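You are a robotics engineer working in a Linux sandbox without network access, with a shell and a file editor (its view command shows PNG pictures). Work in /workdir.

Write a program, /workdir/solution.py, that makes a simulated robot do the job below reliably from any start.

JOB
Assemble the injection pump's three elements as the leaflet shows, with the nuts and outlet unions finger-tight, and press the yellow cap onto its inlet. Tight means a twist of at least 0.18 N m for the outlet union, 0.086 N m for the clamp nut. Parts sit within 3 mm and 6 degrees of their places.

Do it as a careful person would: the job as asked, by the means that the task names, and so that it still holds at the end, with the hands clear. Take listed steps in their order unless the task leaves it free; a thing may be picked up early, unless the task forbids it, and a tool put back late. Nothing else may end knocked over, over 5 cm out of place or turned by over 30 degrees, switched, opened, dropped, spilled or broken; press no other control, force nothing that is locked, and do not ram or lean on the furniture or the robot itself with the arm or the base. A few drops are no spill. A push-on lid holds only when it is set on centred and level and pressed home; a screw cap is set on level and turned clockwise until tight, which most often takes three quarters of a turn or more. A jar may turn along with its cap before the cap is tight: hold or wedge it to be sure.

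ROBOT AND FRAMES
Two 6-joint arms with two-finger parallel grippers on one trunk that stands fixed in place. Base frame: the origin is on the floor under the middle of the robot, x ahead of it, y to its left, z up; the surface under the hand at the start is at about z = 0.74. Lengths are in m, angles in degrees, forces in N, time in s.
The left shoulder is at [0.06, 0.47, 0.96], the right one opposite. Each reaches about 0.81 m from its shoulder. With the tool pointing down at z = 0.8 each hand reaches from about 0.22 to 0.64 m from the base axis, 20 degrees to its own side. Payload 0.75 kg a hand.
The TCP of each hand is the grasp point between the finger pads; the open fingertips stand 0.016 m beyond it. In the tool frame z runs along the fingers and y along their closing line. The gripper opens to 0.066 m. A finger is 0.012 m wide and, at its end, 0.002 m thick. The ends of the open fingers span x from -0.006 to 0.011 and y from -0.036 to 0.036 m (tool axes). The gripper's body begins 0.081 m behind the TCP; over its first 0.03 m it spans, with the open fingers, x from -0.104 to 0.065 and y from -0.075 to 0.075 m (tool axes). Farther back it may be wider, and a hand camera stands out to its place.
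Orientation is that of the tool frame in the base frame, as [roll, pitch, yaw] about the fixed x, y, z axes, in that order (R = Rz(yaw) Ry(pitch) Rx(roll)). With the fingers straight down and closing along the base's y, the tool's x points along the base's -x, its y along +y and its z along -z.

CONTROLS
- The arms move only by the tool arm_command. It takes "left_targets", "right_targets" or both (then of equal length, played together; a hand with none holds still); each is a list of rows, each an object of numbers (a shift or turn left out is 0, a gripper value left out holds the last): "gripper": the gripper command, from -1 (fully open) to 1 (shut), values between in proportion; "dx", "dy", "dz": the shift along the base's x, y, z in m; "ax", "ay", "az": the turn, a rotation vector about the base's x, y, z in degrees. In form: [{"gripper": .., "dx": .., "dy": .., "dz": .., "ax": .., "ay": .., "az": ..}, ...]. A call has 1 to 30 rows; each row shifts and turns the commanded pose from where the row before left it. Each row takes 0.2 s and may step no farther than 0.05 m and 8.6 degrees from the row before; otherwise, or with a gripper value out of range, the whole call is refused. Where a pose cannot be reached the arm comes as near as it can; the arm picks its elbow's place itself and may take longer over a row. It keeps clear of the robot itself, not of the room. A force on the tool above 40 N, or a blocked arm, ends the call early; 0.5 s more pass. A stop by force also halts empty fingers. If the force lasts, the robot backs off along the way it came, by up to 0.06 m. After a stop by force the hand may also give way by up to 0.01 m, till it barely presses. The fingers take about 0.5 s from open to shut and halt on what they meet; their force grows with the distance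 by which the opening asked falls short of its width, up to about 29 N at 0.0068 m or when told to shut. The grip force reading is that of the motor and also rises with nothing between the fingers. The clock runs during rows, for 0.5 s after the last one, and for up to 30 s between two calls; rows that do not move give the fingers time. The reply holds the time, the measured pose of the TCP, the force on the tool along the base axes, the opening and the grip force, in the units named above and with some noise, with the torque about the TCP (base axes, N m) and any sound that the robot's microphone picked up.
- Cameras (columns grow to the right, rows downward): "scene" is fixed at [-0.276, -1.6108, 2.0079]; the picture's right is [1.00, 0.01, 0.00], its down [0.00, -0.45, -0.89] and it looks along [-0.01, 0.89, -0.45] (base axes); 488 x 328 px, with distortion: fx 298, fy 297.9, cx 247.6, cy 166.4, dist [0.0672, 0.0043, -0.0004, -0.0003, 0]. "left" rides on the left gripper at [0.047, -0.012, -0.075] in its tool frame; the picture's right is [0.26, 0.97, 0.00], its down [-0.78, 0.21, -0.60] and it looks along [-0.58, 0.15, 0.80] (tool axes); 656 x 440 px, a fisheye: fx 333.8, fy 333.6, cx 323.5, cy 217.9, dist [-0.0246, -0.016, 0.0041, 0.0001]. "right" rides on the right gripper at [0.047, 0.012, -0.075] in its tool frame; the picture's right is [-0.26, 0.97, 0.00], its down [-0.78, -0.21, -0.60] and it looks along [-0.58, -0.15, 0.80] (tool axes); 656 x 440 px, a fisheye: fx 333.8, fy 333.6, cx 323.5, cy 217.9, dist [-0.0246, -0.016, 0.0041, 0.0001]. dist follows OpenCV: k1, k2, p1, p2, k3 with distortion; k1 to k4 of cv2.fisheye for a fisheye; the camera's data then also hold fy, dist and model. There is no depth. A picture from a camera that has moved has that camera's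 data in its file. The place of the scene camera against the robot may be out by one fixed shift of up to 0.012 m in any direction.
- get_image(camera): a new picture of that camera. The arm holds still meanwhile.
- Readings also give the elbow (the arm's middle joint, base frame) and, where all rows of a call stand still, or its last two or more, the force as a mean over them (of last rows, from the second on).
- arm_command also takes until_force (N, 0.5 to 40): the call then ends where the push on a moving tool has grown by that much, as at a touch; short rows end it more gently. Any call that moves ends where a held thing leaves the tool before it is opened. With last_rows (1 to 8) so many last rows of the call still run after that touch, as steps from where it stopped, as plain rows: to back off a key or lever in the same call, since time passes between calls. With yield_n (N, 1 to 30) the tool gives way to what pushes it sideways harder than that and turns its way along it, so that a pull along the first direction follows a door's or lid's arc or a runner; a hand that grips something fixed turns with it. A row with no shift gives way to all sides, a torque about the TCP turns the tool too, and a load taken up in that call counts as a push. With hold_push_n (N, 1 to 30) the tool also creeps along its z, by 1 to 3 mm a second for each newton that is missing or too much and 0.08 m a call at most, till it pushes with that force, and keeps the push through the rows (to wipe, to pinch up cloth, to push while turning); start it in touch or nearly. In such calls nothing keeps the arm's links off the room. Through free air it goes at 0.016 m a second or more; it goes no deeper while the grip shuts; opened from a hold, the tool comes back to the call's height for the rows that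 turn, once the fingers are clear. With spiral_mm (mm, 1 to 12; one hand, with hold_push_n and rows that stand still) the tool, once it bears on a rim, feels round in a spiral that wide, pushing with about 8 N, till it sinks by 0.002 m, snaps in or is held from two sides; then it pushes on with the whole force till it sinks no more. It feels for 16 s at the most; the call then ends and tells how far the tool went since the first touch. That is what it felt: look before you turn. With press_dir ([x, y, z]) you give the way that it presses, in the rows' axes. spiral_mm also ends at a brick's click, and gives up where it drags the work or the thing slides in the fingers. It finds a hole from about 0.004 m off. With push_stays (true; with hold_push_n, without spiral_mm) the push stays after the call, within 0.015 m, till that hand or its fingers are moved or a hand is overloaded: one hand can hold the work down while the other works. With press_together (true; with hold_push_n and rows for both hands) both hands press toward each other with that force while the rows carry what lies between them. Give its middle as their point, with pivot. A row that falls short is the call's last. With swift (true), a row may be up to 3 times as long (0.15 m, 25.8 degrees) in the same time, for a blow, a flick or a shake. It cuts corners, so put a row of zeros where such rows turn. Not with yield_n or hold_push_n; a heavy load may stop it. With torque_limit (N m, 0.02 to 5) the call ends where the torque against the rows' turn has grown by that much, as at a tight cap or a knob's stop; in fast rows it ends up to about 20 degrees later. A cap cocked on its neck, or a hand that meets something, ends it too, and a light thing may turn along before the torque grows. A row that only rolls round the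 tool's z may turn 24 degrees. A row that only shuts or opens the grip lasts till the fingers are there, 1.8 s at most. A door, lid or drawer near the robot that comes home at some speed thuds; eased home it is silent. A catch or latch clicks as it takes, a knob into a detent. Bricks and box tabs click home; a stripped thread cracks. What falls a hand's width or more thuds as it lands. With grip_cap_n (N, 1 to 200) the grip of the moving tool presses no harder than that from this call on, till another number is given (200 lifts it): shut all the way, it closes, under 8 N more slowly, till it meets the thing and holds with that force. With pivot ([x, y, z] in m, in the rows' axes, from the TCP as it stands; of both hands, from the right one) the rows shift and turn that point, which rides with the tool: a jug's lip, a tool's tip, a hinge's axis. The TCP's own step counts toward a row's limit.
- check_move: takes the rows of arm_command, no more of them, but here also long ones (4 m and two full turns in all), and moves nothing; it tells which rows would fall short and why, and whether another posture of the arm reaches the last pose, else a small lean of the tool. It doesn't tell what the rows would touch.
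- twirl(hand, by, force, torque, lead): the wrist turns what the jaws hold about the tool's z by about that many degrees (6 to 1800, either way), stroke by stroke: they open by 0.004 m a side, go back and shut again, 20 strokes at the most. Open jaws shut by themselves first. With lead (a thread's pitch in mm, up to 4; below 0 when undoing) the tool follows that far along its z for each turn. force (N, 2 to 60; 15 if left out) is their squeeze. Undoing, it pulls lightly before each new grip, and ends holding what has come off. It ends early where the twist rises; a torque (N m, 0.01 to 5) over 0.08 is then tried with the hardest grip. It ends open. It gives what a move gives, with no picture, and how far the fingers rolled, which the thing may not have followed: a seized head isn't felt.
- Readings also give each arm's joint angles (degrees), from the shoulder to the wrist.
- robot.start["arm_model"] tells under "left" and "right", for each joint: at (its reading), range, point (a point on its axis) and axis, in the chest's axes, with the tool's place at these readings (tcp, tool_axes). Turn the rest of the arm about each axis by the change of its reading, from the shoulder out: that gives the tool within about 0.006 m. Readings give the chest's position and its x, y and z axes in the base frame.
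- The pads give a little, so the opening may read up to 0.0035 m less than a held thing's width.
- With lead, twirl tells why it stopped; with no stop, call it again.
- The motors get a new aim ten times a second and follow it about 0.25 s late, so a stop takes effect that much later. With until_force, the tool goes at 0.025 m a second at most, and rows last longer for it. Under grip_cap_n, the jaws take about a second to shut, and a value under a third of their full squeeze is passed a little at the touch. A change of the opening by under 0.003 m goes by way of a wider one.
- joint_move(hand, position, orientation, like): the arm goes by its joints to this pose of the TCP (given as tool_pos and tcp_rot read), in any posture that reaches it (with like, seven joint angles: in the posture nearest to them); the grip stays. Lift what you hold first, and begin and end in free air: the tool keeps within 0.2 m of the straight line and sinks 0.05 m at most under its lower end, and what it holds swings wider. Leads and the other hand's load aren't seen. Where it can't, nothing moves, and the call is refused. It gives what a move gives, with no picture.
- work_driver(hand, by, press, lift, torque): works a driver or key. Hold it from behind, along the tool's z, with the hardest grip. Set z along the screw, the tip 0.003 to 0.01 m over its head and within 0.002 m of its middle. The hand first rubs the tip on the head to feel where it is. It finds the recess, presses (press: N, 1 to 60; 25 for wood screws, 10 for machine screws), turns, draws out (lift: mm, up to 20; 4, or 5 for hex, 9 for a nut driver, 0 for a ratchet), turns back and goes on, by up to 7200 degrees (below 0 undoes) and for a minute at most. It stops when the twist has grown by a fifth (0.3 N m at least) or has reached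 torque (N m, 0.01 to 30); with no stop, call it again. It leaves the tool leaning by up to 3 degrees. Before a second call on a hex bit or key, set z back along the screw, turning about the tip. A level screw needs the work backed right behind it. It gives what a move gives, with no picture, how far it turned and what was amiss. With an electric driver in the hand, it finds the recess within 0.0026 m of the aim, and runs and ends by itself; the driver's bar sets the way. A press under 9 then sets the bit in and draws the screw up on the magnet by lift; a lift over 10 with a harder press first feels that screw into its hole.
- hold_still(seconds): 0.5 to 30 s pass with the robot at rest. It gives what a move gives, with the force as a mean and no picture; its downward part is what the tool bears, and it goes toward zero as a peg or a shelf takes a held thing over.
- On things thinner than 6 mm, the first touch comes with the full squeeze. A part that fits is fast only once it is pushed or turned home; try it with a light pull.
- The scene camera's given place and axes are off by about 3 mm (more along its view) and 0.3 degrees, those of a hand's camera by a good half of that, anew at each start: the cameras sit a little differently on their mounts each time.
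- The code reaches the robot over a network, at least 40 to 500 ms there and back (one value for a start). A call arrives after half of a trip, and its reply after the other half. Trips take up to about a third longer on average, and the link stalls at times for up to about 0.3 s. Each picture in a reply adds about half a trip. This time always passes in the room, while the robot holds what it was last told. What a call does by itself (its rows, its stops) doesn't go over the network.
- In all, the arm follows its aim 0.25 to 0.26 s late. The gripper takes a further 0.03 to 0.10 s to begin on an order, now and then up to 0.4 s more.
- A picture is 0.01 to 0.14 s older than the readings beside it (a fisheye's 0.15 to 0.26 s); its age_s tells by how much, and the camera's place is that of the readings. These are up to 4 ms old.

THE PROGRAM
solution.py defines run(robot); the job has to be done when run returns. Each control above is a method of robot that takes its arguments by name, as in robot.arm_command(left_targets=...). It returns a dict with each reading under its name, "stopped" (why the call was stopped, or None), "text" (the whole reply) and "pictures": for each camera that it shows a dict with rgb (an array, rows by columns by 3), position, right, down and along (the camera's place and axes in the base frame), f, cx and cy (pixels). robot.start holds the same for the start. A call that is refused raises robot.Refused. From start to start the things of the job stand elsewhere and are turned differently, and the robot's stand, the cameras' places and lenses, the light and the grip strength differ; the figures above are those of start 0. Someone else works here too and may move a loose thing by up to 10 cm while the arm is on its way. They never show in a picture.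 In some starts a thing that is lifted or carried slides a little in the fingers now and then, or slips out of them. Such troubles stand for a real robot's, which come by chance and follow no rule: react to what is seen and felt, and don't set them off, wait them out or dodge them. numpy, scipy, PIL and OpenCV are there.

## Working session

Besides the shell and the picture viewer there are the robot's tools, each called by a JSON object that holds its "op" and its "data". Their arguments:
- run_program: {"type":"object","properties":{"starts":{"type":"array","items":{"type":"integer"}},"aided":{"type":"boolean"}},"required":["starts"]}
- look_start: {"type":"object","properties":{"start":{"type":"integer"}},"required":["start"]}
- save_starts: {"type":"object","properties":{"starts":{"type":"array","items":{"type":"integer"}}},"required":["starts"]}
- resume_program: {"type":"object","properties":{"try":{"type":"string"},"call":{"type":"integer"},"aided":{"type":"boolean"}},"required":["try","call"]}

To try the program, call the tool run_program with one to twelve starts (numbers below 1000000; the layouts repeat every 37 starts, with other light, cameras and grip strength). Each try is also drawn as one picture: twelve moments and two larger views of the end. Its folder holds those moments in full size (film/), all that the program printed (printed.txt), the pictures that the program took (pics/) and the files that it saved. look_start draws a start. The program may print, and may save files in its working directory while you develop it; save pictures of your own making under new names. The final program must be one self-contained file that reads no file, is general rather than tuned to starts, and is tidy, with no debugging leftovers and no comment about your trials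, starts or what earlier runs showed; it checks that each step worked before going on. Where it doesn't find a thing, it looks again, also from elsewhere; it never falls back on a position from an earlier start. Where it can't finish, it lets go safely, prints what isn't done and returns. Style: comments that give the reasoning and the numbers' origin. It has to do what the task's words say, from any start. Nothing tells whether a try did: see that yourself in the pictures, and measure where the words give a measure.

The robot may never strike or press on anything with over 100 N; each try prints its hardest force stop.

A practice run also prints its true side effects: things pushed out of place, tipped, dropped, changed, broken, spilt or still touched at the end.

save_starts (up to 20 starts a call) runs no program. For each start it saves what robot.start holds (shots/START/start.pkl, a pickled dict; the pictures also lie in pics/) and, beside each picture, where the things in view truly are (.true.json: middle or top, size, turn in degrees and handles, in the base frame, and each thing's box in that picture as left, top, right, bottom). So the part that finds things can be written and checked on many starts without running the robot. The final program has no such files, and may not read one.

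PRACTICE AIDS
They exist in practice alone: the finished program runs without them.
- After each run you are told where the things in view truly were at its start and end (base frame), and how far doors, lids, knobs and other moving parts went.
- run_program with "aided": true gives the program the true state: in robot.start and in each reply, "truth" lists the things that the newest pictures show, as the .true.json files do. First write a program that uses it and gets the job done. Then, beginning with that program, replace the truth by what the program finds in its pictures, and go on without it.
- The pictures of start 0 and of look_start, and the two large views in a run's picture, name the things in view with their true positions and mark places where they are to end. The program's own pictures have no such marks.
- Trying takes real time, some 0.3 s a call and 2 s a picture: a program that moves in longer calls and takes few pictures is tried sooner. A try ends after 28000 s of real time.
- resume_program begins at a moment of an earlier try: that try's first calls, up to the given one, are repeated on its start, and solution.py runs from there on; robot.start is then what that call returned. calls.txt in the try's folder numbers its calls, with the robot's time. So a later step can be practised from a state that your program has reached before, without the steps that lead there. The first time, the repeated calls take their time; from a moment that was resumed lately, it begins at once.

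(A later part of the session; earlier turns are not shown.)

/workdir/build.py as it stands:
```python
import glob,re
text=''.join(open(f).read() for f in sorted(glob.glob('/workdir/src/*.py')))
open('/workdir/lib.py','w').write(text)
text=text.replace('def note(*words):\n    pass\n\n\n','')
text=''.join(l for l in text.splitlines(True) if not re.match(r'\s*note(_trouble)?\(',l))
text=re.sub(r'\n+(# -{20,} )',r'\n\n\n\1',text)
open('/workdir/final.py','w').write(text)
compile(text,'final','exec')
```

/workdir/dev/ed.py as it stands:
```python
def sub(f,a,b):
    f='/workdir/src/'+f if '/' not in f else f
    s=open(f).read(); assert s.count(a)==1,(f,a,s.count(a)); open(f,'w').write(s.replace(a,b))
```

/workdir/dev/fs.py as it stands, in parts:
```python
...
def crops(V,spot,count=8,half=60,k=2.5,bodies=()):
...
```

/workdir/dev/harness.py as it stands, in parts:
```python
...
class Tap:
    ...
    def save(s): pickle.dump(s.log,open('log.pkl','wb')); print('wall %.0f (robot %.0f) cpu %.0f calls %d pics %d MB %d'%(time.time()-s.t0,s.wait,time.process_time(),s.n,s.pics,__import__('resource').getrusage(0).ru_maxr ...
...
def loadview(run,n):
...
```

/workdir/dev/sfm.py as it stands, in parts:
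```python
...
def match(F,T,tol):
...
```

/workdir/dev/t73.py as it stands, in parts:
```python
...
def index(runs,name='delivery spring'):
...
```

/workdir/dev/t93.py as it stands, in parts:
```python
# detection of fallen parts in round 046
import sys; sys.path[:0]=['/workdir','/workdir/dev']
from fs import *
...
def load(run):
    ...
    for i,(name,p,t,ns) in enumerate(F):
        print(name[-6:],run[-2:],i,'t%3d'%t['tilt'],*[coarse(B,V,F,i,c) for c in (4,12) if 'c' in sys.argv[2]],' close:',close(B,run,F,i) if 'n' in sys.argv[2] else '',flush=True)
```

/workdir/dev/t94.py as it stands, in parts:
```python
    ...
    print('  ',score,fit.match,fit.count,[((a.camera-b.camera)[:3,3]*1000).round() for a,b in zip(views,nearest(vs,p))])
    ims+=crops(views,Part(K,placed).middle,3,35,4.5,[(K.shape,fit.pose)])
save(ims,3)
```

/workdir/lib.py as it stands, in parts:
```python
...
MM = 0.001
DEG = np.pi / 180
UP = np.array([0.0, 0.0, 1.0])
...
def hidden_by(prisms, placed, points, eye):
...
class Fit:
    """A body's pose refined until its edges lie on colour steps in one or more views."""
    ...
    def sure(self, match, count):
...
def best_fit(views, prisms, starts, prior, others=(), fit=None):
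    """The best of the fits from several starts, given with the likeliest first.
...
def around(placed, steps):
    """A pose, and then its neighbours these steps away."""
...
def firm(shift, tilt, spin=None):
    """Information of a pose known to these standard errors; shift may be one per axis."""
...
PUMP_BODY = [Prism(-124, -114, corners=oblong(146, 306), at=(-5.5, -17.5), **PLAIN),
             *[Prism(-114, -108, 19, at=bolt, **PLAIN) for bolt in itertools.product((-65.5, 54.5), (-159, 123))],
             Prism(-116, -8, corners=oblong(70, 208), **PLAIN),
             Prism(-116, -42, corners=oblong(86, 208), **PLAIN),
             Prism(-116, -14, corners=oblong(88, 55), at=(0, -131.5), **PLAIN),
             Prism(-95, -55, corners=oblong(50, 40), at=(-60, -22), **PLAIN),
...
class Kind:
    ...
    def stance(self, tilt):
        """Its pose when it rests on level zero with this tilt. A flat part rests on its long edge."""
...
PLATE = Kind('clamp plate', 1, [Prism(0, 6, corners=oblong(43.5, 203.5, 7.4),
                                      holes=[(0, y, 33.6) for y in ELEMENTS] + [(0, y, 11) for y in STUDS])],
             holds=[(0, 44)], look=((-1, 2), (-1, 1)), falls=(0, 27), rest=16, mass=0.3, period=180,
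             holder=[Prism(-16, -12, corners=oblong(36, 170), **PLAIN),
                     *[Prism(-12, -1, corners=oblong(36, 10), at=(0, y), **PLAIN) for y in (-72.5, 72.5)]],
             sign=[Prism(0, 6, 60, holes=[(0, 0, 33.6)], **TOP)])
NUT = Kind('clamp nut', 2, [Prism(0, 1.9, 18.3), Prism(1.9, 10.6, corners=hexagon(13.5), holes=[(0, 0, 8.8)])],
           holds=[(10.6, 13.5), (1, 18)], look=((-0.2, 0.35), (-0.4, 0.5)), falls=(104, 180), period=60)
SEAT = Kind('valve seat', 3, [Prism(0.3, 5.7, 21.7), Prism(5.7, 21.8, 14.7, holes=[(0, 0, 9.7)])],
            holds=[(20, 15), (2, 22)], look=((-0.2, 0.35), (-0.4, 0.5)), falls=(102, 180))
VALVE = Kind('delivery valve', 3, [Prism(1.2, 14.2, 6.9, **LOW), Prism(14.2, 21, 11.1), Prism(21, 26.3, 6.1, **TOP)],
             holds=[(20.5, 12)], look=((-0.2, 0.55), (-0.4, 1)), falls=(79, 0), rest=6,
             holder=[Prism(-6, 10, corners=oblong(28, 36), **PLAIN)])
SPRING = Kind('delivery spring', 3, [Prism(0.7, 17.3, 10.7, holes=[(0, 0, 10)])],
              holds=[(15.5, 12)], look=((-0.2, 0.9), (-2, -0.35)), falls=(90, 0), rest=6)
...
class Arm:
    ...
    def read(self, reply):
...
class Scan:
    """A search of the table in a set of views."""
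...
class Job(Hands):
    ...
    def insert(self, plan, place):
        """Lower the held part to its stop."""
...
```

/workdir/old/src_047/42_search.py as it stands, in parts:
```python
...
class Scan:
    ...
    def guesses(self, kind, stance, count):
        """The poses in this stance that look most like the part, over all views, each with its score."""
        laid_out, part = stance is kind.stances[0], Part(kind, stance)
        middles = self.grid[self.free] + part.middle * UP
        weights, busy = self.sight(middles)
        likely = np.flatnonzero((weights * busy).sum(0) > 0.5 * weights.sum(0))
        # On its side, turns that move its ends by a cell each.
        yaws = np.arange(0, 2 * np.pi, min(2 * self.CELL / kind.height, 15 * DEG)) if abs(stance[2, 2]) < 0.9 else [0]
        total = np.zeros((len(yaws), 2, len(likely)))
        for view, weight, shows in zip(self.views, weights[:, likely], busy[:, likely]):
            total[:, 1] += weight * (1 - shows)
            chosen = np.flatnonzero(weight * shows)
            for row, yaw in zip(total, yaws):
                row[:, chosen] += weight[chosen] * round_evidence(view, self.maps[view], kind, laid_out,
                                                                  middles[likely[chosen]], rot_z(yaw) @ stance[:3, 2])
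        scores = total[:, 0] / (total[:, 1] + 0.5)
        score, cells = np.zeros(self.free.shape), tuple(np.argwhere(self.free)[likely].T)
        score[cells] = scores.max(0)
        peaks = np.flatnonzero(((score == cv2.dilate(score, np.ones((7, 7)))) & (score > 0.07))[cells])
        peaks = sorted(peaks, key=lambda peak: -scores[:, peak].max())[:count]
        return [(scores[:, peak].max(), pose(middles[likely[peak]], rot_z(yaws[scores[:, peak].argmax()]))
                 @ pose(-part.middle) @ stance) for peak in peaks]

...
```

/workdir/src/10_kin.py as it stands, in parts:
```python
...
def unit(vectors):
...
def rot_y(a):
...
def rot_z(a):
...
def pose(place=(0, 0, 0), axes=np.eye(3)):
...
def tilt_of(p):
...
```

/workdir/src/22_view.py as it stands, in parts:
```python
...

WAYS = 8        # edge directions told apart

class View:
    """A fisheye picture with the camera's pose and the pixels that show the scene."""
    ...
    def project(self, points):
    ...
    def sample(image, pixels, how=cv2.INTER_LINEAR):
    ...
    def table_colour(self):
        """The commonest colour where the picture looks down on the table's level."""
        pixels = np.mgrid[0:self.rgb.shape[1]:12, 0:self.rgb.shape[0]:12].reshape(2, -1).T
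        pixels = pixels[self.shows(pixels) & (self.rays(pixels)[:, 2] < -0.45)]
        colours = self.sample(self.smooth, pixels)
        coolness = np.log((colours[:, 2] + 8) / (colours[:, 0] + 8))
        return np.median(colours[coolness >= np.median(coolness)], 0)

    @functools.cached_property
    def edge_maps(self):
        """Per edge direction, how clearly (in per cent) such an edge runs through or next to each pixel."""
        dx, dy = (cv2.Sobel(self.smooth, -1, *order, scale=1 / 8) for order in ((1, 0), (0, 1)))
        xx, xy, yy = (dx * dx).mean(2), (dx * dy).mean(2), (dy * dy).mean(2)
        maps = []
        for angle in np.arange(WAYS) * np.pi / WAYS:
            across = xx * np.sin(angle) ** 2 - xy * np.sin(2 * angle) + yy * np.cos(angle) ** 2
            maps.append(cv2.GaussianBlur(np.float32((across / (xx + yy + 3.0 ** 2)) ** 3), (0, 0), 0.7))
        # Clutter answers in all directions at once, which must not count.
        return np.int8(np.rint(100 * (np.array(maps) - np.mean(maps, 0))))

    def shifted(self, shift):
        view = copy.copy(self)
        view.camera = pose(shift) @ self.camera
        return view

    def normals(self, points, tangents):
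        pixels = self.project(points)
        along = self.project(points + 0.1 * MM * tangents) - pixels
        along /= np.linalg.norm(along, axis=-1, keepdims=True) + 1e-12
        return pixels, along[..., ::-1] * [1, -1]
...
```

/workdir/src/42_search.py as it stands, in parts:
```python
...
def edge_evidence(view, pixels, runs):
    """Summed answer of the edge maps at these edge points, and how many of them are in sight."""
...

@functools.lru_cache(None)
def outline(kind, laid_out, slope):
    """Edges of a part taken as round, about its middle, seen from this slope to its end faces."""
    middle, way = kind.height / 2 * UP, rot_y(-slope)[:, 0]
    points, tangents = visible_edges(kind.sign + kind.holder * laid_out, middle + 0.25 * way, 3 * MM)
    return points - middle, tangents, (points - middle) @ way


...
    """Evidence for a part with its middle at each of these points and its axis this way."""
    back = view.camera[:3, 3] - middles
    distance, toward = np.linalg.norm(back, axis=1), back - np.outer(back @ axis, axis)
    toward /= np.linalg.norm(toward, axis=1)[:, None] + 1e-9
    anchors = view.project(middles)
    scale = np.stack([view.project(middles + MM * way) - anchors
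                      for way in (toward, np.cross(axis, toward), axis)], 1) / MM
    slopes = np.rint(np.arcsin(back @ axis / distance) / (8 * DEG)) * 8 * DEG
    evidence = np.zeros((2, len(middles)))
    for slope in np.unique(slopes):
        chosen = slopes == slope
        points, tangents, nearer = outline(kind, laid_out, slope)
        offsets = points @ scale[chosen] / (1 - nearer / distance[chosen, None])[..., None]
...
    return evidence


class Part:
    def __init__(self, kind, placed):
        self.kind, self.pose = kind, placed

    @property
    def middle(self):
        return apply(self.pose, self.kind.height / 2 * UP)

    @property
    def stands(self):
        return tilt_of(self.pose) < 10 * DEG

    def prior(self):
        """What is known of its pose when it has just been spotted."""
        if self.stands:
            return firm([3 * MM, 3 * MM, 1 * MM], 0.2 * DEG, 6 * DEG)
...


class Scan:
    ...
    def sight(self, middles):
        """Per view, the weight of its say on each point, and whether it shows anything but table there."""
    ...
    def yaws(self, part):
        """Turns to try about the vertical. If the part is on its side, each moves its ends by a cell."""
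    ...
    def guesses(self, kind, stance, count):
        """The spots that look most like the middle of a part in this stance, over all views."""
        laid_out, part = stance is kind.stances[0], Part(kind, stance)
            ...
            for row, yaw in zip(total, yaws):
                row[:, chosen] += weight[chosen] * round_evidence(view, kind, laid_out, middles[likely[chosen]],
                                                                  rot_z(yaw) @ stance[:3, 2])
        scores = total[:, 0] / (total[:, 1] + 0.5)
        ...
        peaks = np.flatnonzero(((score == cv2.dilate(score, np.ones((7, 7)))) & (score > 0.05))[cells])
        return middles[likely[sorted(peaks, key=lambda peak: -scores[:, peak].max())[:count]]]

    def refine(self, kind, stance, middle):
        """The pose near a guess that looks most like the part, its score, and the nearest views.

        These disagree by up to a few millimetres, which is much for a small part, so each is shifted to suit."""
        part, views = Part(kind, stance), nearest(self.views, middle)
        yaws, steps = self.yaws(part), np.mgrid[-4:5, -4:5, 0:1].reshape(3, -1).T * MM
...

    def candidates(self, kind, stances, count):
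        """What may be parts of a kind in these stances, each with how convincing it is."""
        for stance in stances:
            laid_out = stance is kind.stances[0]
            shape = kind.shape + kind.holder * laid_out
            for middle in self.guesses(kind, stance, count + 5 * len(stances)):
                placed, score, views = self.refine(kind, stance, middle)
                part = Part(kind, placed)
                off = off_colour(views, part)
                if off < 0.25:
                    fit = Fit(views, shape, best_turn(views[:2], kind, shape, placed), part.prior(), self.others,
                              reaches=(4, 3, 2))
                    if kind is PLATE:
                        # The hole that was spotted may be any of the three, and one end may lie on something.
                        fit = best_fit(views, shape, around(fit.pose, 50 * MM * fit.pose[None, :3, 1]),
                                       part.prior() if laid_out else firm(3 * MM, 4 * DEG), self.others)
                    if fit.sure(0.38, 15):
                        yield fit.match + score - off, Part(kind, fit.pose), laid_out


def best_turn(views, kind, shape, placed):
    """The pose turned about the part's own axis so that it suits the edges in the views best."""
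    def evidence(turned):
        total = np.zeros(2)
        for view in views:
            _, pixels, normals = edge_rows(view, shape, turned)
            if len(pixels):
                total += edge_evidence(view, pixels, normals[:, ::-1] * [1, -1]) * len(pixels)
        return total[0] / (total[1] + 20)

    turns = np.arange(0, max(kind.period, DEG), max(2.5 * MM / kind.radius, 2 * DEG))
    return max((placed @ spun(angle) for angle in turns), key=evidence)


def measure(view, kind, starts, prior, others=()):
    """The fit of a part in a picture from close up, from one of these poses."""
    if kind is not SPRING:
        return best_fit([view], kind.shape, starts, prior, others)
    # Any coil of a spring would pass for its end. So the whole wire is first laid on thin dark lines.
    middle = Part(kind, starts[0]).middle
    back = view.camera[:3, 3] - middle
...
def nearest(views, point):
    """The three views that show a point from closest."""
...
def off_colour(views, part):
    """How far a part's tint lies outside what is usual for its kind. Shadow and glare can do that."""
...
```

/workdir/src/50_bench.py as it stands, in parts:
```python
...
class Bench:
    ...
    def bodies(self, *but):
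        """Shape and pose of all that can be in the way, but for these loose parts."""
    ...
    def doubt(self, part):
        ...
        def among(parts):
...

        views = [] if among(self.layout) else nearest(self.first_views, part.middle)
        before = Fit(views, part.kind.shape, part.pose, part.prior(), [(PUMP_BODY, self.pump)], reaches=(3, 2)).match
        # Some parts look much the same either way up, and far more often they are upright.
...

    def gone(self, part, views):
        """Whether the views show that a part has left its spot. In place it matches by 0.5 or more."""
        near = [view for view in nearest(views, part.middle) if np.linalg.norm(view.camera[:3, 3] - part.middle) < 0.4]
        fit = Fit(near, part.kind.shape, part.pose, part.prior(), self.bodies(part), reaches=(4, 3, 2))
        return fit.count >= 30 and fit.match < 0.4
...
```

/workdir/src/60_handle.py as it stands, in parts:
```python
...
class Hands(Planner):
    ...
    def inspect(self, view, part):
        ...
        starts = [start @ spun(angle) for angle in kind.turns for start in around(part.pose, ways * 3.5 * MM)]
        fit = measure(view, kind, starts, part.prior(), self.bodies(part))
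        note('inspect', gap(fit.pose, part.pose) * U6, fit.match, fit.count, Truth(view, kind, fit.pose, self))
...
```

View /workdir/pics/m1.png

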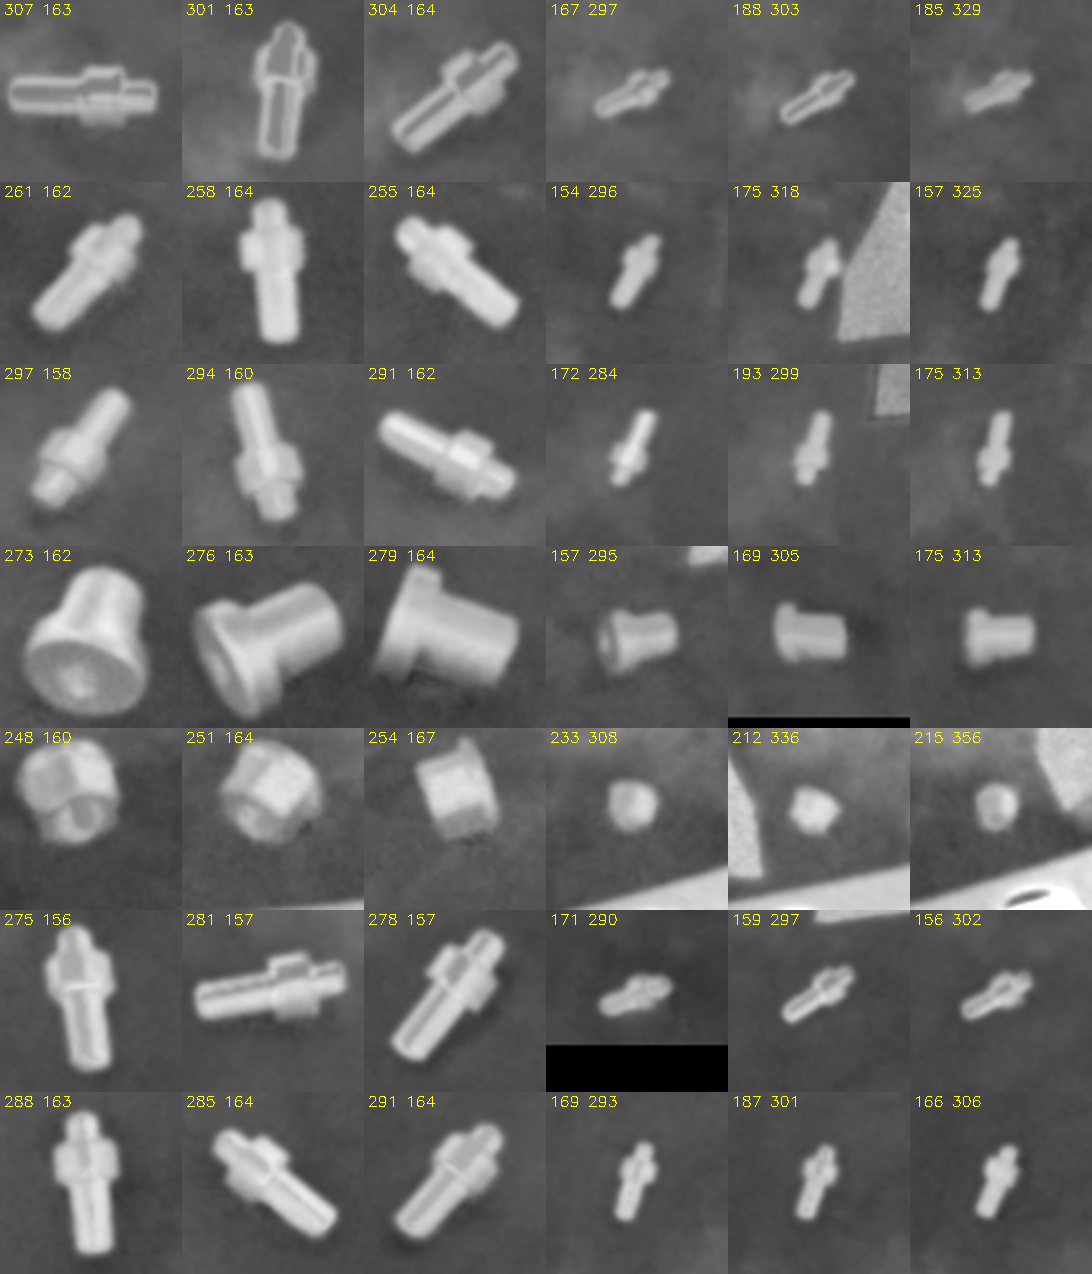

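```bash
cd /workdir && cat > /tmp/e2.py <<'EOF'
import sys; sys.path.insert(0,'/workdir/dev')
from ed import sub
f='42_search.py'
sub('22_view.py','''    def shifted(self, shift):
        view = copy.copy(self)
        view.camera = pose(shift) @ self.camera
        return view
''','''    @functools.cached_property
    def by_warmth(self):
        """The picture as red against blue, with only a little of its brightness."""
        warmth = 200 * np.log((self.rgb[..., 0] + 8.0) / (self.rgb[..., 2] + 8.0))
        return View({**self.picture, 'rgb': np.float32(np.dstack([warmth, warmth, LUM * self.rgb[..., 1]]))}, None)

    def suited(self, placed, shift=(0, 0, 0)):
        """A copy in which to look for a part with this pose on the table, perhaps with the camera shifted.

        On its side, round steel shows mostly highlights, and only its hue sets it off from the blue table."""
        view = copy.copy(self.by_warmth if abs(placed[2, 2]) < 0.7 else self)
        view.camera, view.clear = pose(shift) @ self.camera, self.clear
        return view
''')
sub('22_view.py','WAYS = 8 ','LUM = 0.4\nWAYS = 8 ')
EOF
python3 /tmp/e2.py; grep -n "edge_maps" src/*
```

```text
src/22_view.py:68:    def edge_maps(self):
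src/42_search.py:5:    maps = view.edge_maps
src/42_search.py:64:        self.busy = {view: cv2.blur(np.uint8(view.edge_maps.max(0)), (17, 17)) for view in views}
```

```bash
cd /workdir && cat > /tmp/e3.py <<'EOF'
import sys; sys.path.insert(0,'/workdir/dev')
from ed import sub
f='42_search.py'
sub('22_view.py','''    def suited(self, placed, shift=(0, 0, 0)):
        """A copy in which to look for a part with this pose on the table, perhaps with the camera shifted.

        On its side, round steel shows mostly highlights, and only its hue sets it off from the blue table."""
        view = copy.copy(self.by_warmth if abs(placed[2, 2]) < 0.7 else self)
        view.camera, view.clear = pose(shift) @ self.camera, self.clear
        return view
''','''    def suited(self, placed):
        """The view in which to look for a part with this pose on the table.

        On its side, round steel shows mostly highlights, and only its hue sets it off from the blue table."""
        view = self.by_warmth if abs(placed[2, 2]) < 0.7 else self
        view.camera, view.clear = self.camera, self.clear
        return view

    def shifted(self, shift):
        view = copy.copy(self)
        view.camera = pose(shift) @ self.camera
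        return view
''')
sub(f,"round_evidence(view, kind, laid_out, middles[likely[chosen]],\n                                                                  rot_z(yaw) @ stance[:3, 2])",
 "round_evidence(view.suited(stance), kind, laid_out,\n                                                                  middles[likely[chosen]], rot_z(yaw) @ stance[:3, 2])")
sub(f,"part, views = Part(kind, stance), nearest(self.views, middle)","part, views = Part(kind, stance), [view.suited(stance) for view in nearest(self.views, middle)]")
sub(f,"off = off_colour(views, part)","off = off_colour(nearest(self.views, middle), part)")
sub('50_bench.py',"views = [] if among(self.layout) else nearest(self.first_views, part.middle)","views = [view.suited(part.pose) for view in nearest(self.first_views, part.middle) if not among(self.layout)]")
sub('50_bench.py',"""near = [view for view in nearest(views, part.middle) if np.linalg.norm(view.camera[:3, 3] - part.middle) < 0.4]""",
"""near = [view.suited(part.pose) for view in nearest(views, part.middle)
                if np.linalg.norm(view.camera[:3, 3] - part.middle) < 0.4]""")
sub('60_handle.py',"fit = measure(view, kind, starts, part.prior(), self.bodies(part))","fit = measure(view if kind is SPRING else view.suited(part.pose), kind, starts, part.prior(), self.bodies(part))")
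sub('/workdir/dev/t93.py',"        print(name[-6:]","        if 'l' in sys.argv[2] and not 45<t['tilt']<135: continue\n        print(name[-6:]")
EOF
python3 /tmp/e3.py && python3 build.py && cd dev && (time OMP_NUM_THREADS=1 python3 t93.py 0 cnl > /tmp/o0 2>&1 & OMP_NUM_THREADS=1 python3 t93.py 1 cnl > /tmp/o1 2>&1; wait; sort /tmp/o0 /tmp/o1 | cut -c1-110)
```

```text
 valve 57 5 t 79 -------/0.40 -------/0.40  close: 0.54(0.54) d2.0 t79
 valve 57 7 t 79 -------/0.40 -------/0.40  close: 0.55(0.55) d2.5 t79
 valve 58 4 t 79 #0 0.55/0.39 #0 0.52/0.38  close: 0.51(0.51) d2.5 t80
 valve 58 6 t 79 #0 0.55/0.39 #0 0.57/0.38  close: 0.57(0.57) d1.0 t80
 valve 59 4 t 79 #0 0.63/0.46 #0 0.63/0.46  close: 0.59(0.59) d1.6 t81
 valve 59 6 t 89 #0 0.60/0.46 #0 0.61/0.46  close: 0.58(0.58) d1.9 t82
 valve 60 3 t 79 -------/0.47 #0 0.51/0.42  close: 0.58(0.58) d1.8 t79
 valve 60 4 t 79 #0 0.55/0.47 #0 0.57/0.42  close: 0.62(0.62) d1.1 t79
 valve 61 4 t 79 #0 0.69/0.46 #0 0.70/0.52  close: 0.65(0.65) d1.3 t79
 valve 61 6 t 79 -------/0.46 -------/0.52  close: 0.65(0.65) d2.0 t78
 valve 62 4 t 80 #0 0.53/0.35 #0 0.76/0.37  close: 0.96(0.96) d31.4 t0 | 0.71(0.71) d32.6 t0 | 0.67(0.67) d0.9
 valve 62 5 t 79 #0 0.61/0.35 #0 0.60/0.37  close: 0.60(0.60) d1.1 t79
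 valve 63 4 t 79 #0 0.64/0.48 #0 0.60/0.46  close: 0.63(0.63) d3.2 t80
 valve 63 5 t 79 #0 0.64/0.48 #0 0.61/0.46  close: 0.54(0.54) d2.7 t78
 valve 65 4 t 79 -------/0.51 -------/0.43  close: 0.51(0.51) d2.0 t80
 valve 65 5 t 89 -------/0.51 #0 0.53/0.43  close: 0.53(0.53) d2.3 t87
e seat 57 4 t102 #3 0.40/0.46 #0 0.66/0.57  close: 0.60(0.60) d0.5 t103
e seat 59 7 t101 -------/0.51 #0 0.57/0.49  close: 0.58(0.58) d2.3 t100
e seat 60 5 t102 #2 0.41/0.54 -------/0.58  close: 0.57(0.57) d1.2 t104
e seat 65 6 t102 #0 0.45/0.28 #2 0.46/0.49  close: 0.58(0.58) d0.8 t101
mp nut 61 1 t 95 #0 0.56/0.27 -------/0.54  close: 
mp nut 65 1 t106 #0 0.56/0.47 #0 0.52/0.46  close: 
spring 58 1 t 90 #0 0.85/0.39 #1 0.67/0.68  close: 0.64(0.64) d1.2 t91 | 0.63(0.63) d2.9 t0
spring 59 2 t 90 #0 0.66/0.59 #0 0.78/0.00  close: 0.92(0.92) d33.5 t0 | 0.92(0.92) d33.8 t0 | 0.68(0.68) d1.0
spring 60 0 t 90 -------/0.00 #0 0.54/0.39  close: 0.58(0.58) d3.3 t0 | 0.53(0.53) d4.9 t89
spring 60 2 t 90 #0 0.52/0.00 #0 0.68/0.39  close: 0.61(0.61) d4.1 t88 | 0.50(0.50) d2.0 t0
spring 61 3 t 90 #1 0.79/0.82 #0 0.62/0.51  close: 
spring 62 1 t 90 #0 0.58/0.41 #0 0.77/0.00  close: 0.54(0.54) d2.5 t0 | 0.52(0.52) d1.3 t91
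spring 63 3 t 90 #0 0.85/0.36 #0 0.67/0.29  close: 0.68(0.68) d3.3 t92 | 0.54(0.54) d0.5 t0 | 0.52(0.52) d6.1 
st cap 57 6 t 90 #0 0.88/0.49 #0 0.96/0.47  close: 0.99(0.99) d1.5 t91 | 0.63(0.63) d4.7 t0 | 0.56(0.66) d5.0 
real	1m55.677s
user	1m54.000s
sys	0m0.588s
```

```bash
cd /workdir && sed -i 's/warmth = 200 \* np.log/warmth = GAIN * np.log/; s/^LUM = 0.4/LUM = 0.4\nGAIN = 500/' src/22_view.py && python3 build.py && cd dev && sed -i 's/    ims+=crops(views/    for v in views: v.rgb=np.uint8(np.clip(v.rgb[...,:1]-np.median(v.rgb[...,0])+80,0,255)).repeat(3,2)\n    ims+=crops(views/' t94.py && OMP_NUM_THREADS=1 python3 t94.py; python3 -c "
import pickle
for f in pickle.load(open('/workdir/runs/046_start57/fallen.pkl','rb')): print(f[2])"
```

```text
57 7 delivery valve [428. 381. 747.] 79 -131.0 3
   0.1673813782065401 0.5296379707598694 262 [array([-0., -1.,  0.]), array([-0.,  1.,  0.]), array([ 1., -0.,  0.])]
{'name': 'clamp nut', 'centre': [0.486, -0.399, 0.746], 'size': [0.019, 0.019, 0.011], 'yaw': -91.0, 'tilt': 0, 'foot_top_z': [0.74, 0.751]}
{'name': 'clamp nut', 'centre': [0.39, -0.35, 0.745], 'size': [0.019, 0.019, 0.011], 'yaw': -105.0, 'tilt': 180, 'foot_top_z': [0.74, 0.751]}
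{'name': 'delivery spring', 'centre': [0.439, -0.324, 0.749], 'size': [0.012, 0.012, 0.018], 'yaw': -70.0, 'tilt': 0, 'foot_top_z': [0.74, 0.758]}
{'name': 'delivery spring', 'centre': [0.361, -0.186, 0.749], 'size': [0.012, 0.012, 0.018], 'yaw': -63.0, 'tilt': 180, 'foot_top_z': [0.74, 0.758]}
{'name': 'valve seat', 'centre': [0.608, 0.229, 0.749], 'size': [0.022, 0.022, 0.022], 'yaw': 151.0, 'tilt': 102, 'foot_top_z': [0.734, 0.765]}
{'name': 'delivery valve', 'centre': [0.395, 0.302, 0.746], 'size': [0.012, 0.012, 0.027], 'yaw': -91.0, 'tilt': 79, 'foot_top_z': [0.736, 0.756]}
{'name': 'dust cap', 'centre': [0.578, 0.381, 0.75], 'size': [0.02, 0.02, 0.016], 'yaw': -126.0, 'tilt': 90, 'foot_top_z': [0.736, 0.764]}
{'name': 'delivery valve', 'centre': [0.42, 0.382, 0.746], 'size': [0.012, 0.012, 0.027], 'yaw': -131.0, 'tilt': 79, 'foot_top_z': [0.735, 0.757]}Traceback (most recent call last):
  File "/workdir/dev/t94.py", line 15, in <module>
    ims+=crops(views,Part(K,placed).middle,3,35,4.5,[(K.shape,fit.pose)])
         ~~~~~^^^^^^^^^^^^^^^^^^^^^^^^^^^^^^^^^^^^^^^^^^^^^^^^^^^^^^^^^^^
  File "/workdir/dev/fs.py", line 17, in crops
    im=np.ascontiguousarray(im[::-1,::-1]); cv2.putText(im,'%d %.0f'%(v.n,1000*np.linalg.norm(v.camera[:3,3]-spot)),(3,14),0,0.5,(0,255,255),1); ims.append(im)
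                                                                      ^^^
AttributeError: 'View' object has no attribute 'n'
```

View /workdir/pics/m1.png

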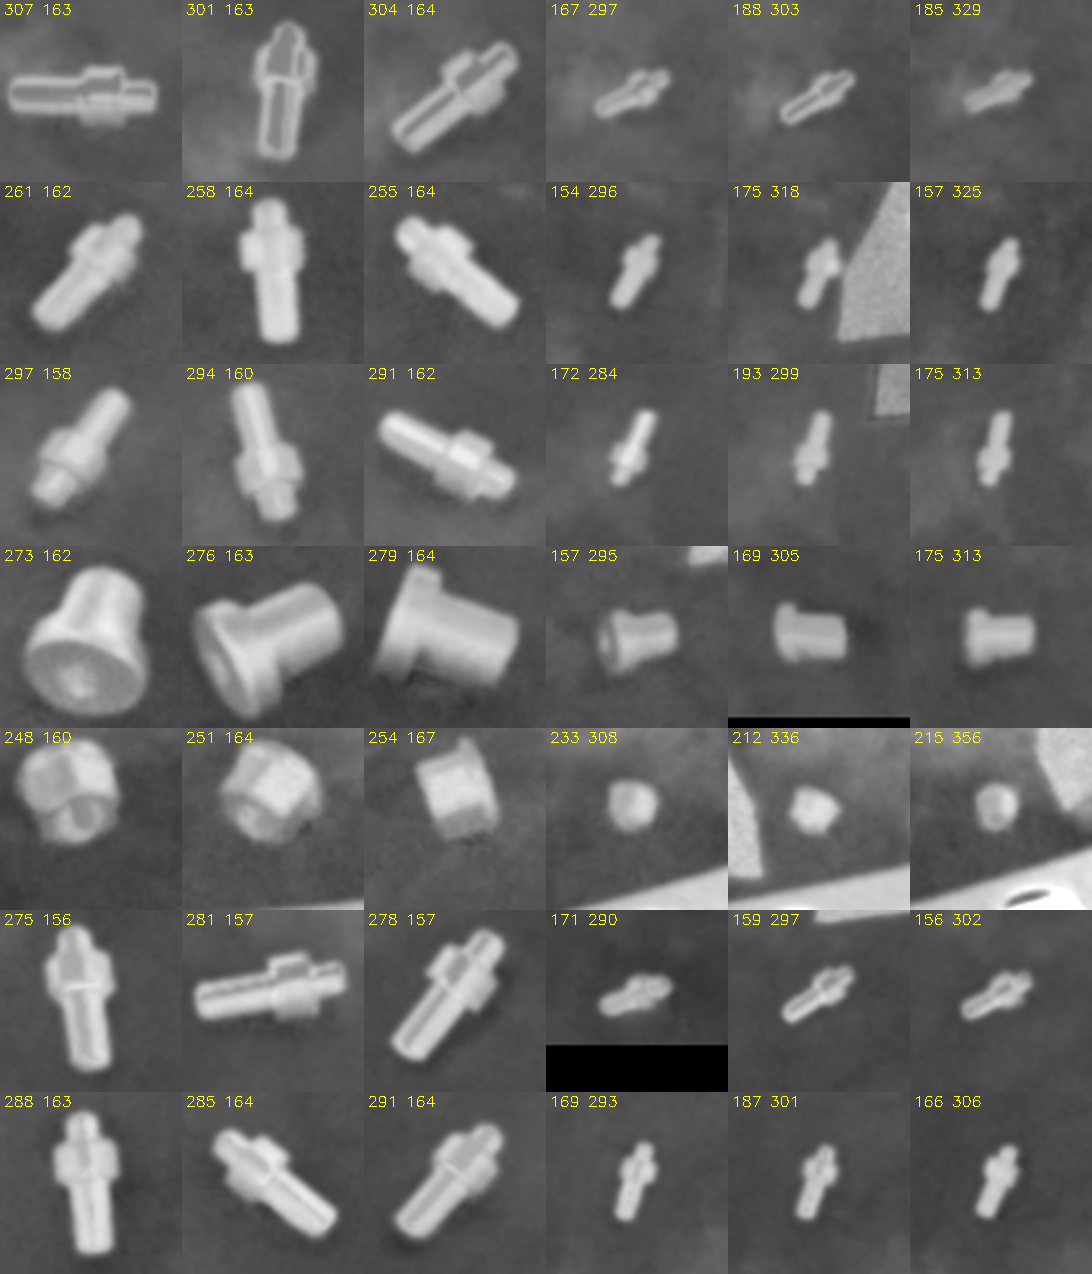

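```bash
cd /workdir && cp old/src_047/50_bench.py old/src_047/60_handle.py src/ && cat > /tmp/e4.py <<'EOF'
import sys; sys.path.insert(0,'/workdir/dev')
from ed import sub
s=open('/workdir/src/22_view.py').read()
a=s.index("    @functools.cached_property\n    def by_warmth"); b=s.index("    def shifted(")
s=s[:a]+'''    @functools.cached_property
    def steel(self):
        """How much warmer in hue than the blue table each pixel is, unless it is as warm as wood or brass."""
        red, _, blue = np.moveaxis(np.log((self.smooth + 8) / (self.table_colour() + 8)), -1, 0)
        return np.float32(np.interp(red - blue, (-0.1, 0.22, 0.45, 0.6), (-0.1, 0.22, 0.22, 0)))

'''+s[b:]
s=s.replace('LUM = 0.4\nGAIN = 500\n','')
open('/workdir/src/22_view.py','w').write(s)
f='/workdir/src/42_search.py'
s=open(f).read()
a=s.index("def round_evidence("); b=s.index("class Part:")
s=s[:a]+'''@functools.lru_cache(None)
def silhouette(kind, slope):
    """Points about a part's middle, in and just round its silhouette from this slope, and weights that contrast them."""
    axes, middle = rot_y(-slope), kind.height / 2 * UP
    points = np.mgrid[0:1, -22:22.1:1.8, -22:22.1:1.8].reshape(3, -1).T * MM @ axes.T
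    inside = hidden_by(kind.shape, pose(-middle), points - 0.03 * axes[:, 0], 9 * axes[:, 0])
    near = np.linalg.norm(points[:, None] - points[inside], axis=-1).min(1) < 4 * MM
    return points[near], unit(inside[near] - inside[near].mean())


def gleams(kind, axis):
    """Whether it is a round steel part on its side. That shows highlights rather than edges, but its hue stands out."""
    return kind in (SEAT, NUT, VALVE) and abs(axis[2]) < 0.7


def round_evidence(view, kind, laid_out, middles, axis):
    """Evidence for a part with its middle at each of these points and its axis this way, and the share in sight."""
    back = view.camera[:3, 3] - middles
    distance, toward = np.linalg.norm(back, axis=1), unit(back - np.outer(back @ axis, axis))
    anchors = view.project(middles)
    scale = np.stack([view.project(middles + MM * way) - anchors
                      for way in (toward, np.cross(axis, toward), axis)], 1) / MM
    slopes = np.rint(np.arcsin(back @ axis / distance) / (8 * DEG)) * 8 * DEG
    evidence = np.zeros((2, len(middles)))
    for slope in np.unique(slopes):
        chosen = slopes == slope
        points, tangents, nearer = outline(kind, laid_out, slope)
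        offsets = points @ scale[chosen] / (1 - nearer / distance[chosen, None])[..., None]
        evidence[:, chosen] = edge_evidence(view, anchors[chosen, None] + offsets, tangents @ scale[chosen])
        if gleams(kind, axis):
            points, weights = silhouette(kind, slope)
            hues = view.sample(view.steel, anchors[chosen, None] + points @ scale[chosen])
            # The table's own hue varies by about 0.02. The power brings a correlation to the scale of a fit's match.
            correlation = hues @ weights / np.sqrt(len(weights) * (hues.var(1) + 0.02 ** 2))
            evidence[0, chosen] = np.maximum(evidence[0, chosen], evidence[1, chosen] * correlation ** 3)
    return evidence


'''+s[b:]
a=s.index("    def refine("); b=s.index("def best_turn(")
s=s[:a]+'''    def candidates(self, kind, stances, count):
        """What may be parts of a kind in these stances, each with how convincing it is."""
        for stance in stances:
            laid_out = stance is kind.stances[0]
            shape = kind.shape + kind.holder * laid_out
            for guess in self.guesses(kind, stance, count + 5 * len(stances)):
                part, score, views = refine(nearest(self.views, guess.middle), guess, self.yaws(guess), laid_out)
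                off = off_colour(views, part)
                if off < 0.25:
                    part.pose = best_turn(views[:2], kind, shape, part.pose)
                    fit = resting_fit(views, part, self.others, shape)
                    if kind is PLATE:
                        # The hole that was spotted may be any of the three, and one end may lie on something.
                        fit = best_fit(views, shape, around(fit.pose, 50 * MM * fit.pose[None, :3, 1]),
                                       part.prior() if laid_out else firm(3 * MM, 4 * DEG), self.others)
                    if fit.sure(0.38, 15):
                        yield fit.match + score - off, Part(kind, fit.pose), laid_out


def refine(views, part, yaws, laid_out=False, step=1 * MM):
    """The part where it looks most like itself, turned by one of these yaws and moved a little, and its score.

    The views disagree by a few millimetres, which is much for a small part, so they are given back shifted to suit."""
    middle, steps = part.middle, np.mgrid[-4:5, -4:5, 0:1].reshape(3, -1).T * step
    evidence, shown = np.moveaxis([[round_evidence(view, part.kind, laid_out, middle + steps, rot_z(yaw) @ part.pose[:3, 2])
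                                    for view in views] for yaw in yaws], 2, 0)
    scores = evidence.max(-1).sum(1) / (shown.max(-1).sum(1) + 0.1)
    k = scores.argmax()
    shifts = steps[evidence[k].argmax(-1)]
    mean = np.average(shifts, 0, np.maximum(evidence[k].max(-1), 0.01))
    return (Part(part.kind, pose(middle + mean, rot_z(yaws[k])) @ pose(-middle) @ part.pose), scores[k],
            [view.shifted(mean - shift) for view, shift in zip(views, shifts)])


def resting_fit(views, part, others, shape=None):
    """The fit of a part that rests about there, by its edges or, if that does better, by its silhouette."""
    fit = Fit(views, shape or part.kind.shape, part.pose, part.prior(), others, reaches=(4, 3, 2))
    if views and gleams(part.kind, part.pose[:3, 2]):
        for yaw, step in ((6, 1.5), (1.5, 0.4)):
            part, score, views = refine(views, part, np.arange(-3, 4) * yaw * DEG, step=step * MM)
        if score > fit.match - 0.1:
            fit.pose, fit.match = part.pose, max(score, fit.match)
    return fit


'''+s[b:]
s=s.replace("round_evidence(view.suited(stance), kind, laid_out,\n                                                                  middles[likely[chosen]], rot_z(yaw) @ stance[:3, 2])","round_evidence(view, kind, laid_out, middles[likely[chosen]],\n                                                                  rot_z(yaw) @ stance[:3, 2])")
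s=s.replace('''"""The spots that look most like the middle of a part in this stance, over all views."""''','''"""Parts in this stance at the spots that look most like it over all views. Their turn is left open."""''')
s=s.replace('''        return middles[likely[sorted(peaks, key=lambda peak: -scores[:, peak].max())[:count]]]
''','''        peaks = sorted(peaks, key=lambda peak: -scores[:, peak].max())[:count]
        return [Part(kind, pose(middle - part.middle) @ stance) for middle in middles[likely[peaks]]]
''')
open(f,'w').write(s)
sub('50_bench.py',"before = Fit(views, part.kind.shape, part.pose, part.prior(), [(PUMP_BODY, self.pump)], reaches=(3, 2)).match","before = resting_fit(views, part, [(PUMP_BODY, self.pump)]).match")
sub('50_bench.py',"fit = Fit(near, part.kind.shape, part.pose, part.prior(), self.bodies(part), reaches=(4, 3, 2))","fit = resting_fit(near, part, self.bodies(part))")
sub('60_handle.py',"        fit = measure(view, kind, starts, part.prior(), self.bodies(part))\n","""        if gleams(kind, part.pose[:3, 2]):
            fit = resting_fit([view], part, self.bodies(part))
        else:
            fit = measure(view, kind, starts, part.prior(), self.bodies(part))
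""")
sub('/workdir/dev/t93.py',"not 45<t['tilt']<135:","not (45<t['tilt']<135 and KN[name] in (SEAT,NUT,VALVE)):")
EOF
python3 /tmp/e4.py && python3 build.py && cd dev && (time OMP_NUM_THREADS=1 python3 t93.py 0 cnl > /tmp/o0 2>&1 & OMP_NUM_THREADS=1 python3 t93.py 1 cnl > /tmp/o1 2>&1; wait; sort /tmp/o0 /tmp/o1 | cut -c1-110)
```

```text
 valve 57 5 t 79 #0 1.10/0.48 #0 1.18/0.48  close: 1.17(1.17) d1.8 t79
 valve 57 7 t 79 #0 0.94/0.48 #0 1.02/0.48  close: 0.95(0.95) d2.0 t79
 valve 58 4 t 79 #0 1.22/0.57 #0 1.05/0.46  close: 1.32(1.32) d2.5 t79
 valve 58 6 t 79 #0 0.97/0.57 #0 0.96/0.46  close: 1.03(1.03) d1.9 t79
 valve 59 4 t 79 #0 0.98/0.58 #0 0.98/0.49  close: 1.02(1.04) d0.8 t79
 valve 59 6 t 89 #0 0.97/0.58 #0 0.97/0.49  close: 0.98(0.98) d1.7 t79
 valve 60 3 t 79 #0 1.28/0.49 #0 1.30/0.50  close: 1.42(1.42) d1.5 t79
 valve 60 4 t 79 #0 1.26/0.49 #0 1.13/0.50  close: 1.33(1.33) d1.7 t79
 valve 61 4 t 79 #0 1.30/0.47 #0 1.34/0.50  close: 1.38(1.38) d2.6 t79
 valve 61 6 t 79 #0 1.31/0.47 #0 1.40/0.50  close: 1.46(1.46) d1.4 t79
 valve 62 4 t 80 #0 1.04/0.37 #0 1.02/0.39  close: 1.12(1.15) d0.4 t79 | 1.00(1.00) d31.4 t0 | 0.74(0.74) d32.
 valve 62 5 t 79 #0 1.22/0.36 #0 1.30/0.39  close: 1.33(1.33) d1.4 t79
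 valve 63 4 t 79 #0 1.03/0.60 #0 0.95/0.48  close: 1.17(1.17) d3.5 t79
 valve 63 5 t 79 #0 1.33/0.60 #0 1.34/0.48  close: 1.31(1.31) d2.9 t79
 valve 65 4 t 79 #0 1.08/0.52 #0 1.15/0.42  close: 1.35(1.35) d2.3 t79
 valve 65 5 t 89 #0 1.25/0.52 #0 1.32/0.42  close: 1.27(1.27) d1.9 t79
e seat 57 4 t102 #0 0.78/0.60 #0 0.93/0.47  close: 0.93(0.93) d1.1 t103
e seat 59 7 t101 #0 1.00/0.60 #0 1.05/0.50  close: 1.07(1.07) d2.0 t102
e seat 60 5 t102 #0 1.25/0.62 #0 1.19/0.62  close: 1.26(1.26) d0.7 t102
e seat 65 6 t102 #0 1.08/0.55 #0 1.24/0.45  close: 1.31(1.31) d1.6 t102
mp nut 61 1 t 95 #0 1.11/0.64 #0 1.17/0.51  close: 0.93(0.93) d10.8 t104
mp nut 65 1 t106 #0 1.01/0.63 #0 0.93/0.53  close: 0.94(0.94) d3.7 t107
real	2m24.028s
user	2m22.442s
sys	0m0.479s
```

```bash
cd /workdir && cat > dev/t94.py <<'EOF'
from t93 import *
cases=[(57,7),(65,5),(57,4),(60,5),(61,1),(65,1)]
ims=[]
for s,i in cases:
    run='046_start%d'%s; B,V,F=load(run)
    name,p,t,ns=F[i]; K=KN[name]; vs=[loadview(run,n) for n in ns]
    S=Scan(nearest(V,p),B.pump,p[:2]-0.025,p[:2]+0.025)
    C=sorted(S.candidates(K,K.stances,1),key=lambda c:-c[0]); q=C[0][1]
    print(s,i,name,[(round(c[0],2),int(tilt_of(c[1].pose)/DEG)) for c in C[:4]])
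    ims+=crops(S.views,q.middle,2,35,3.3,[(K.shape,q.pose)])
    for v in vs:
        t0=time.time(); f=resting_fit([v],q,()); print('    %.2f'%f.match,(gap(f.pose,q.pose)*U6).round(1),'%.2fs'%(time.time()-t0))
        ims+=crops([v],q.middle,1,35,3.3,[(K.shape,f.pose)])
save(ims,5)
EOF
cd dev && OMP_NUM_THREADS=1 python3 t94.py; cat t70.py; ls -t | head -30; ls ../runs | sed 's/_start.*//' | uniq -c | tail -15
```

```text
57 7 delivery valve [(np.float64(1.02), 79)]
    0.47 [ 0.  -1.5  0.   0.   0.   0. ] 0.06s
    0.51 [ 0.7 -0.2  0.  -0.  -0.  -1.5] 0.05s
    0.46 [ 1.   0.6  0.  -0.  -0.  -1.5] 0.06s
65 5 delivery valve [(np.float64(1.3), 79)]
    0.65 [-0.6 -1.7  0.  -0.  -0.  -4.5] 0.05s
    0.69 [-0.4  0.3  0.  -0.  -0.   1.5] 0.05s
    0.59 [ 0.1  1.8  0.  -0.  -0.   3. ] 0.05s
57 4 valve seat [(np.float64(0.96), 100), (np.float64(0.48), 177)]
    0.60 [ 2.  -1.8  0.   0.  -0.  -3. ] 0.05s
    0.68 [ 0.2  1.2  1.2  2.9 -2.   1.1] 0.05s
    0.73 [ 0.4  1.3  0.9 -0.   0.  -0.3] 0.05s
60 5 valve seat [(np.float64(1.2), 102)]
    0.53 [-0.4 -0.7  0.   0.   0.   0. ] 0.05s
    0.63 [ 0.3 -0.3  0.  -0.   0.  -1.5] 0.05s
    0.64 [ 2.   0.9  0.   0.   0.  -3. ] 0.05s
61 1 clamp nut [(np.float64(1.18), 104), (np.float64(0.53), 179)]
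    0.48 [  4.1  -3.2   0.    0.   -0.  -10.5] 0.05s
    0.55 [ 4.5  1.   0.   0.  -0.   1.5] 0.05s
    0.40 [  2.3   7.7   0.    0.   -0.  -15. ] 0.05s
65 1 clamp nut [(np.float64(0.93), 107), (np.float64(0.56), 0), (np.float64(0.55), 179)]
    0.67 [ 0.2  0.7  1.1 -2.3  2.2  1.9] 0.05s
    0.64 [ 0.4  1.2  0.7  1.  -0.7  1.2] 0.05s
    0.49 [ 0.5 -0.5  0.5  0.4 -3.9 -5. ] 0.05s
import sys; sys.path[:0]=['/workdir','/workdir/dev']
from fs import *
import glob
rows={}
for d in sorted(glob.glob('/workdir/runs/0[34]*_start*')):
    run=os.path.basename(d); st=int(run.split('start')[1])%37
    if not os.path.exists(d+'/ck_survey.pkl'): continue
    rows[st]=run
for st,run in sorted(rows.items()):
    try:
        u=pickle.Unpickler(open(f'/workdir/runs/{run}/ck_survey.pkl','rb')); u.persistent_load=lambda p: None if p=='robot' or p[:4]=='view' else KN[p[5:]] if p[:4]=='kind' else PLACES[int(p[5:])] if p[:4]=='plac' else KN[p[5:]].holder
        n,B=u.load()
    except Exception as e: print(st,run,repr(e)[:60]); continue
    print(st,run,'pump',(B.pump[:3,3]*1000).round(),round(yaw_of(B.pump)/DEG,1))
    print('   ',' '.join(k.name.split()[-1][:3]+':'+','.join('(%d %d)'%tuple(p.middle[:2]*1000) for p in B.loose if p.kind is k) for k in KINDS))
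    rows[st]=[(p.kind.name,p.pose) for p in B.loose],B.pump
pickle.dump({k:v for k,v in rows.items() if not isinstance(v,str)},open('/workdir/dev/layouts.pkl','wb'))
t94.py
t93.py
t95.py
__pycache__
collect.py
t90.py
t92.py
tints.pkl
t91.py
t81.py
t80.py
t78.py
t79.py
ed.py
t75.py
t74.py
t73.py
t72.py
t71.py
layouts.pkl
t70.py
harness.py
t67.py
t60.py
t66.py
t65.py
t64.py
t63.py
t62.py
t61.py
      1 032
      1 033
      1 034
      1 035
      1 036
      1 037
     12 038
     12 039
     12 040
      2 041
      8 042
     12 043
      9 044
     12 045
      8 046
```

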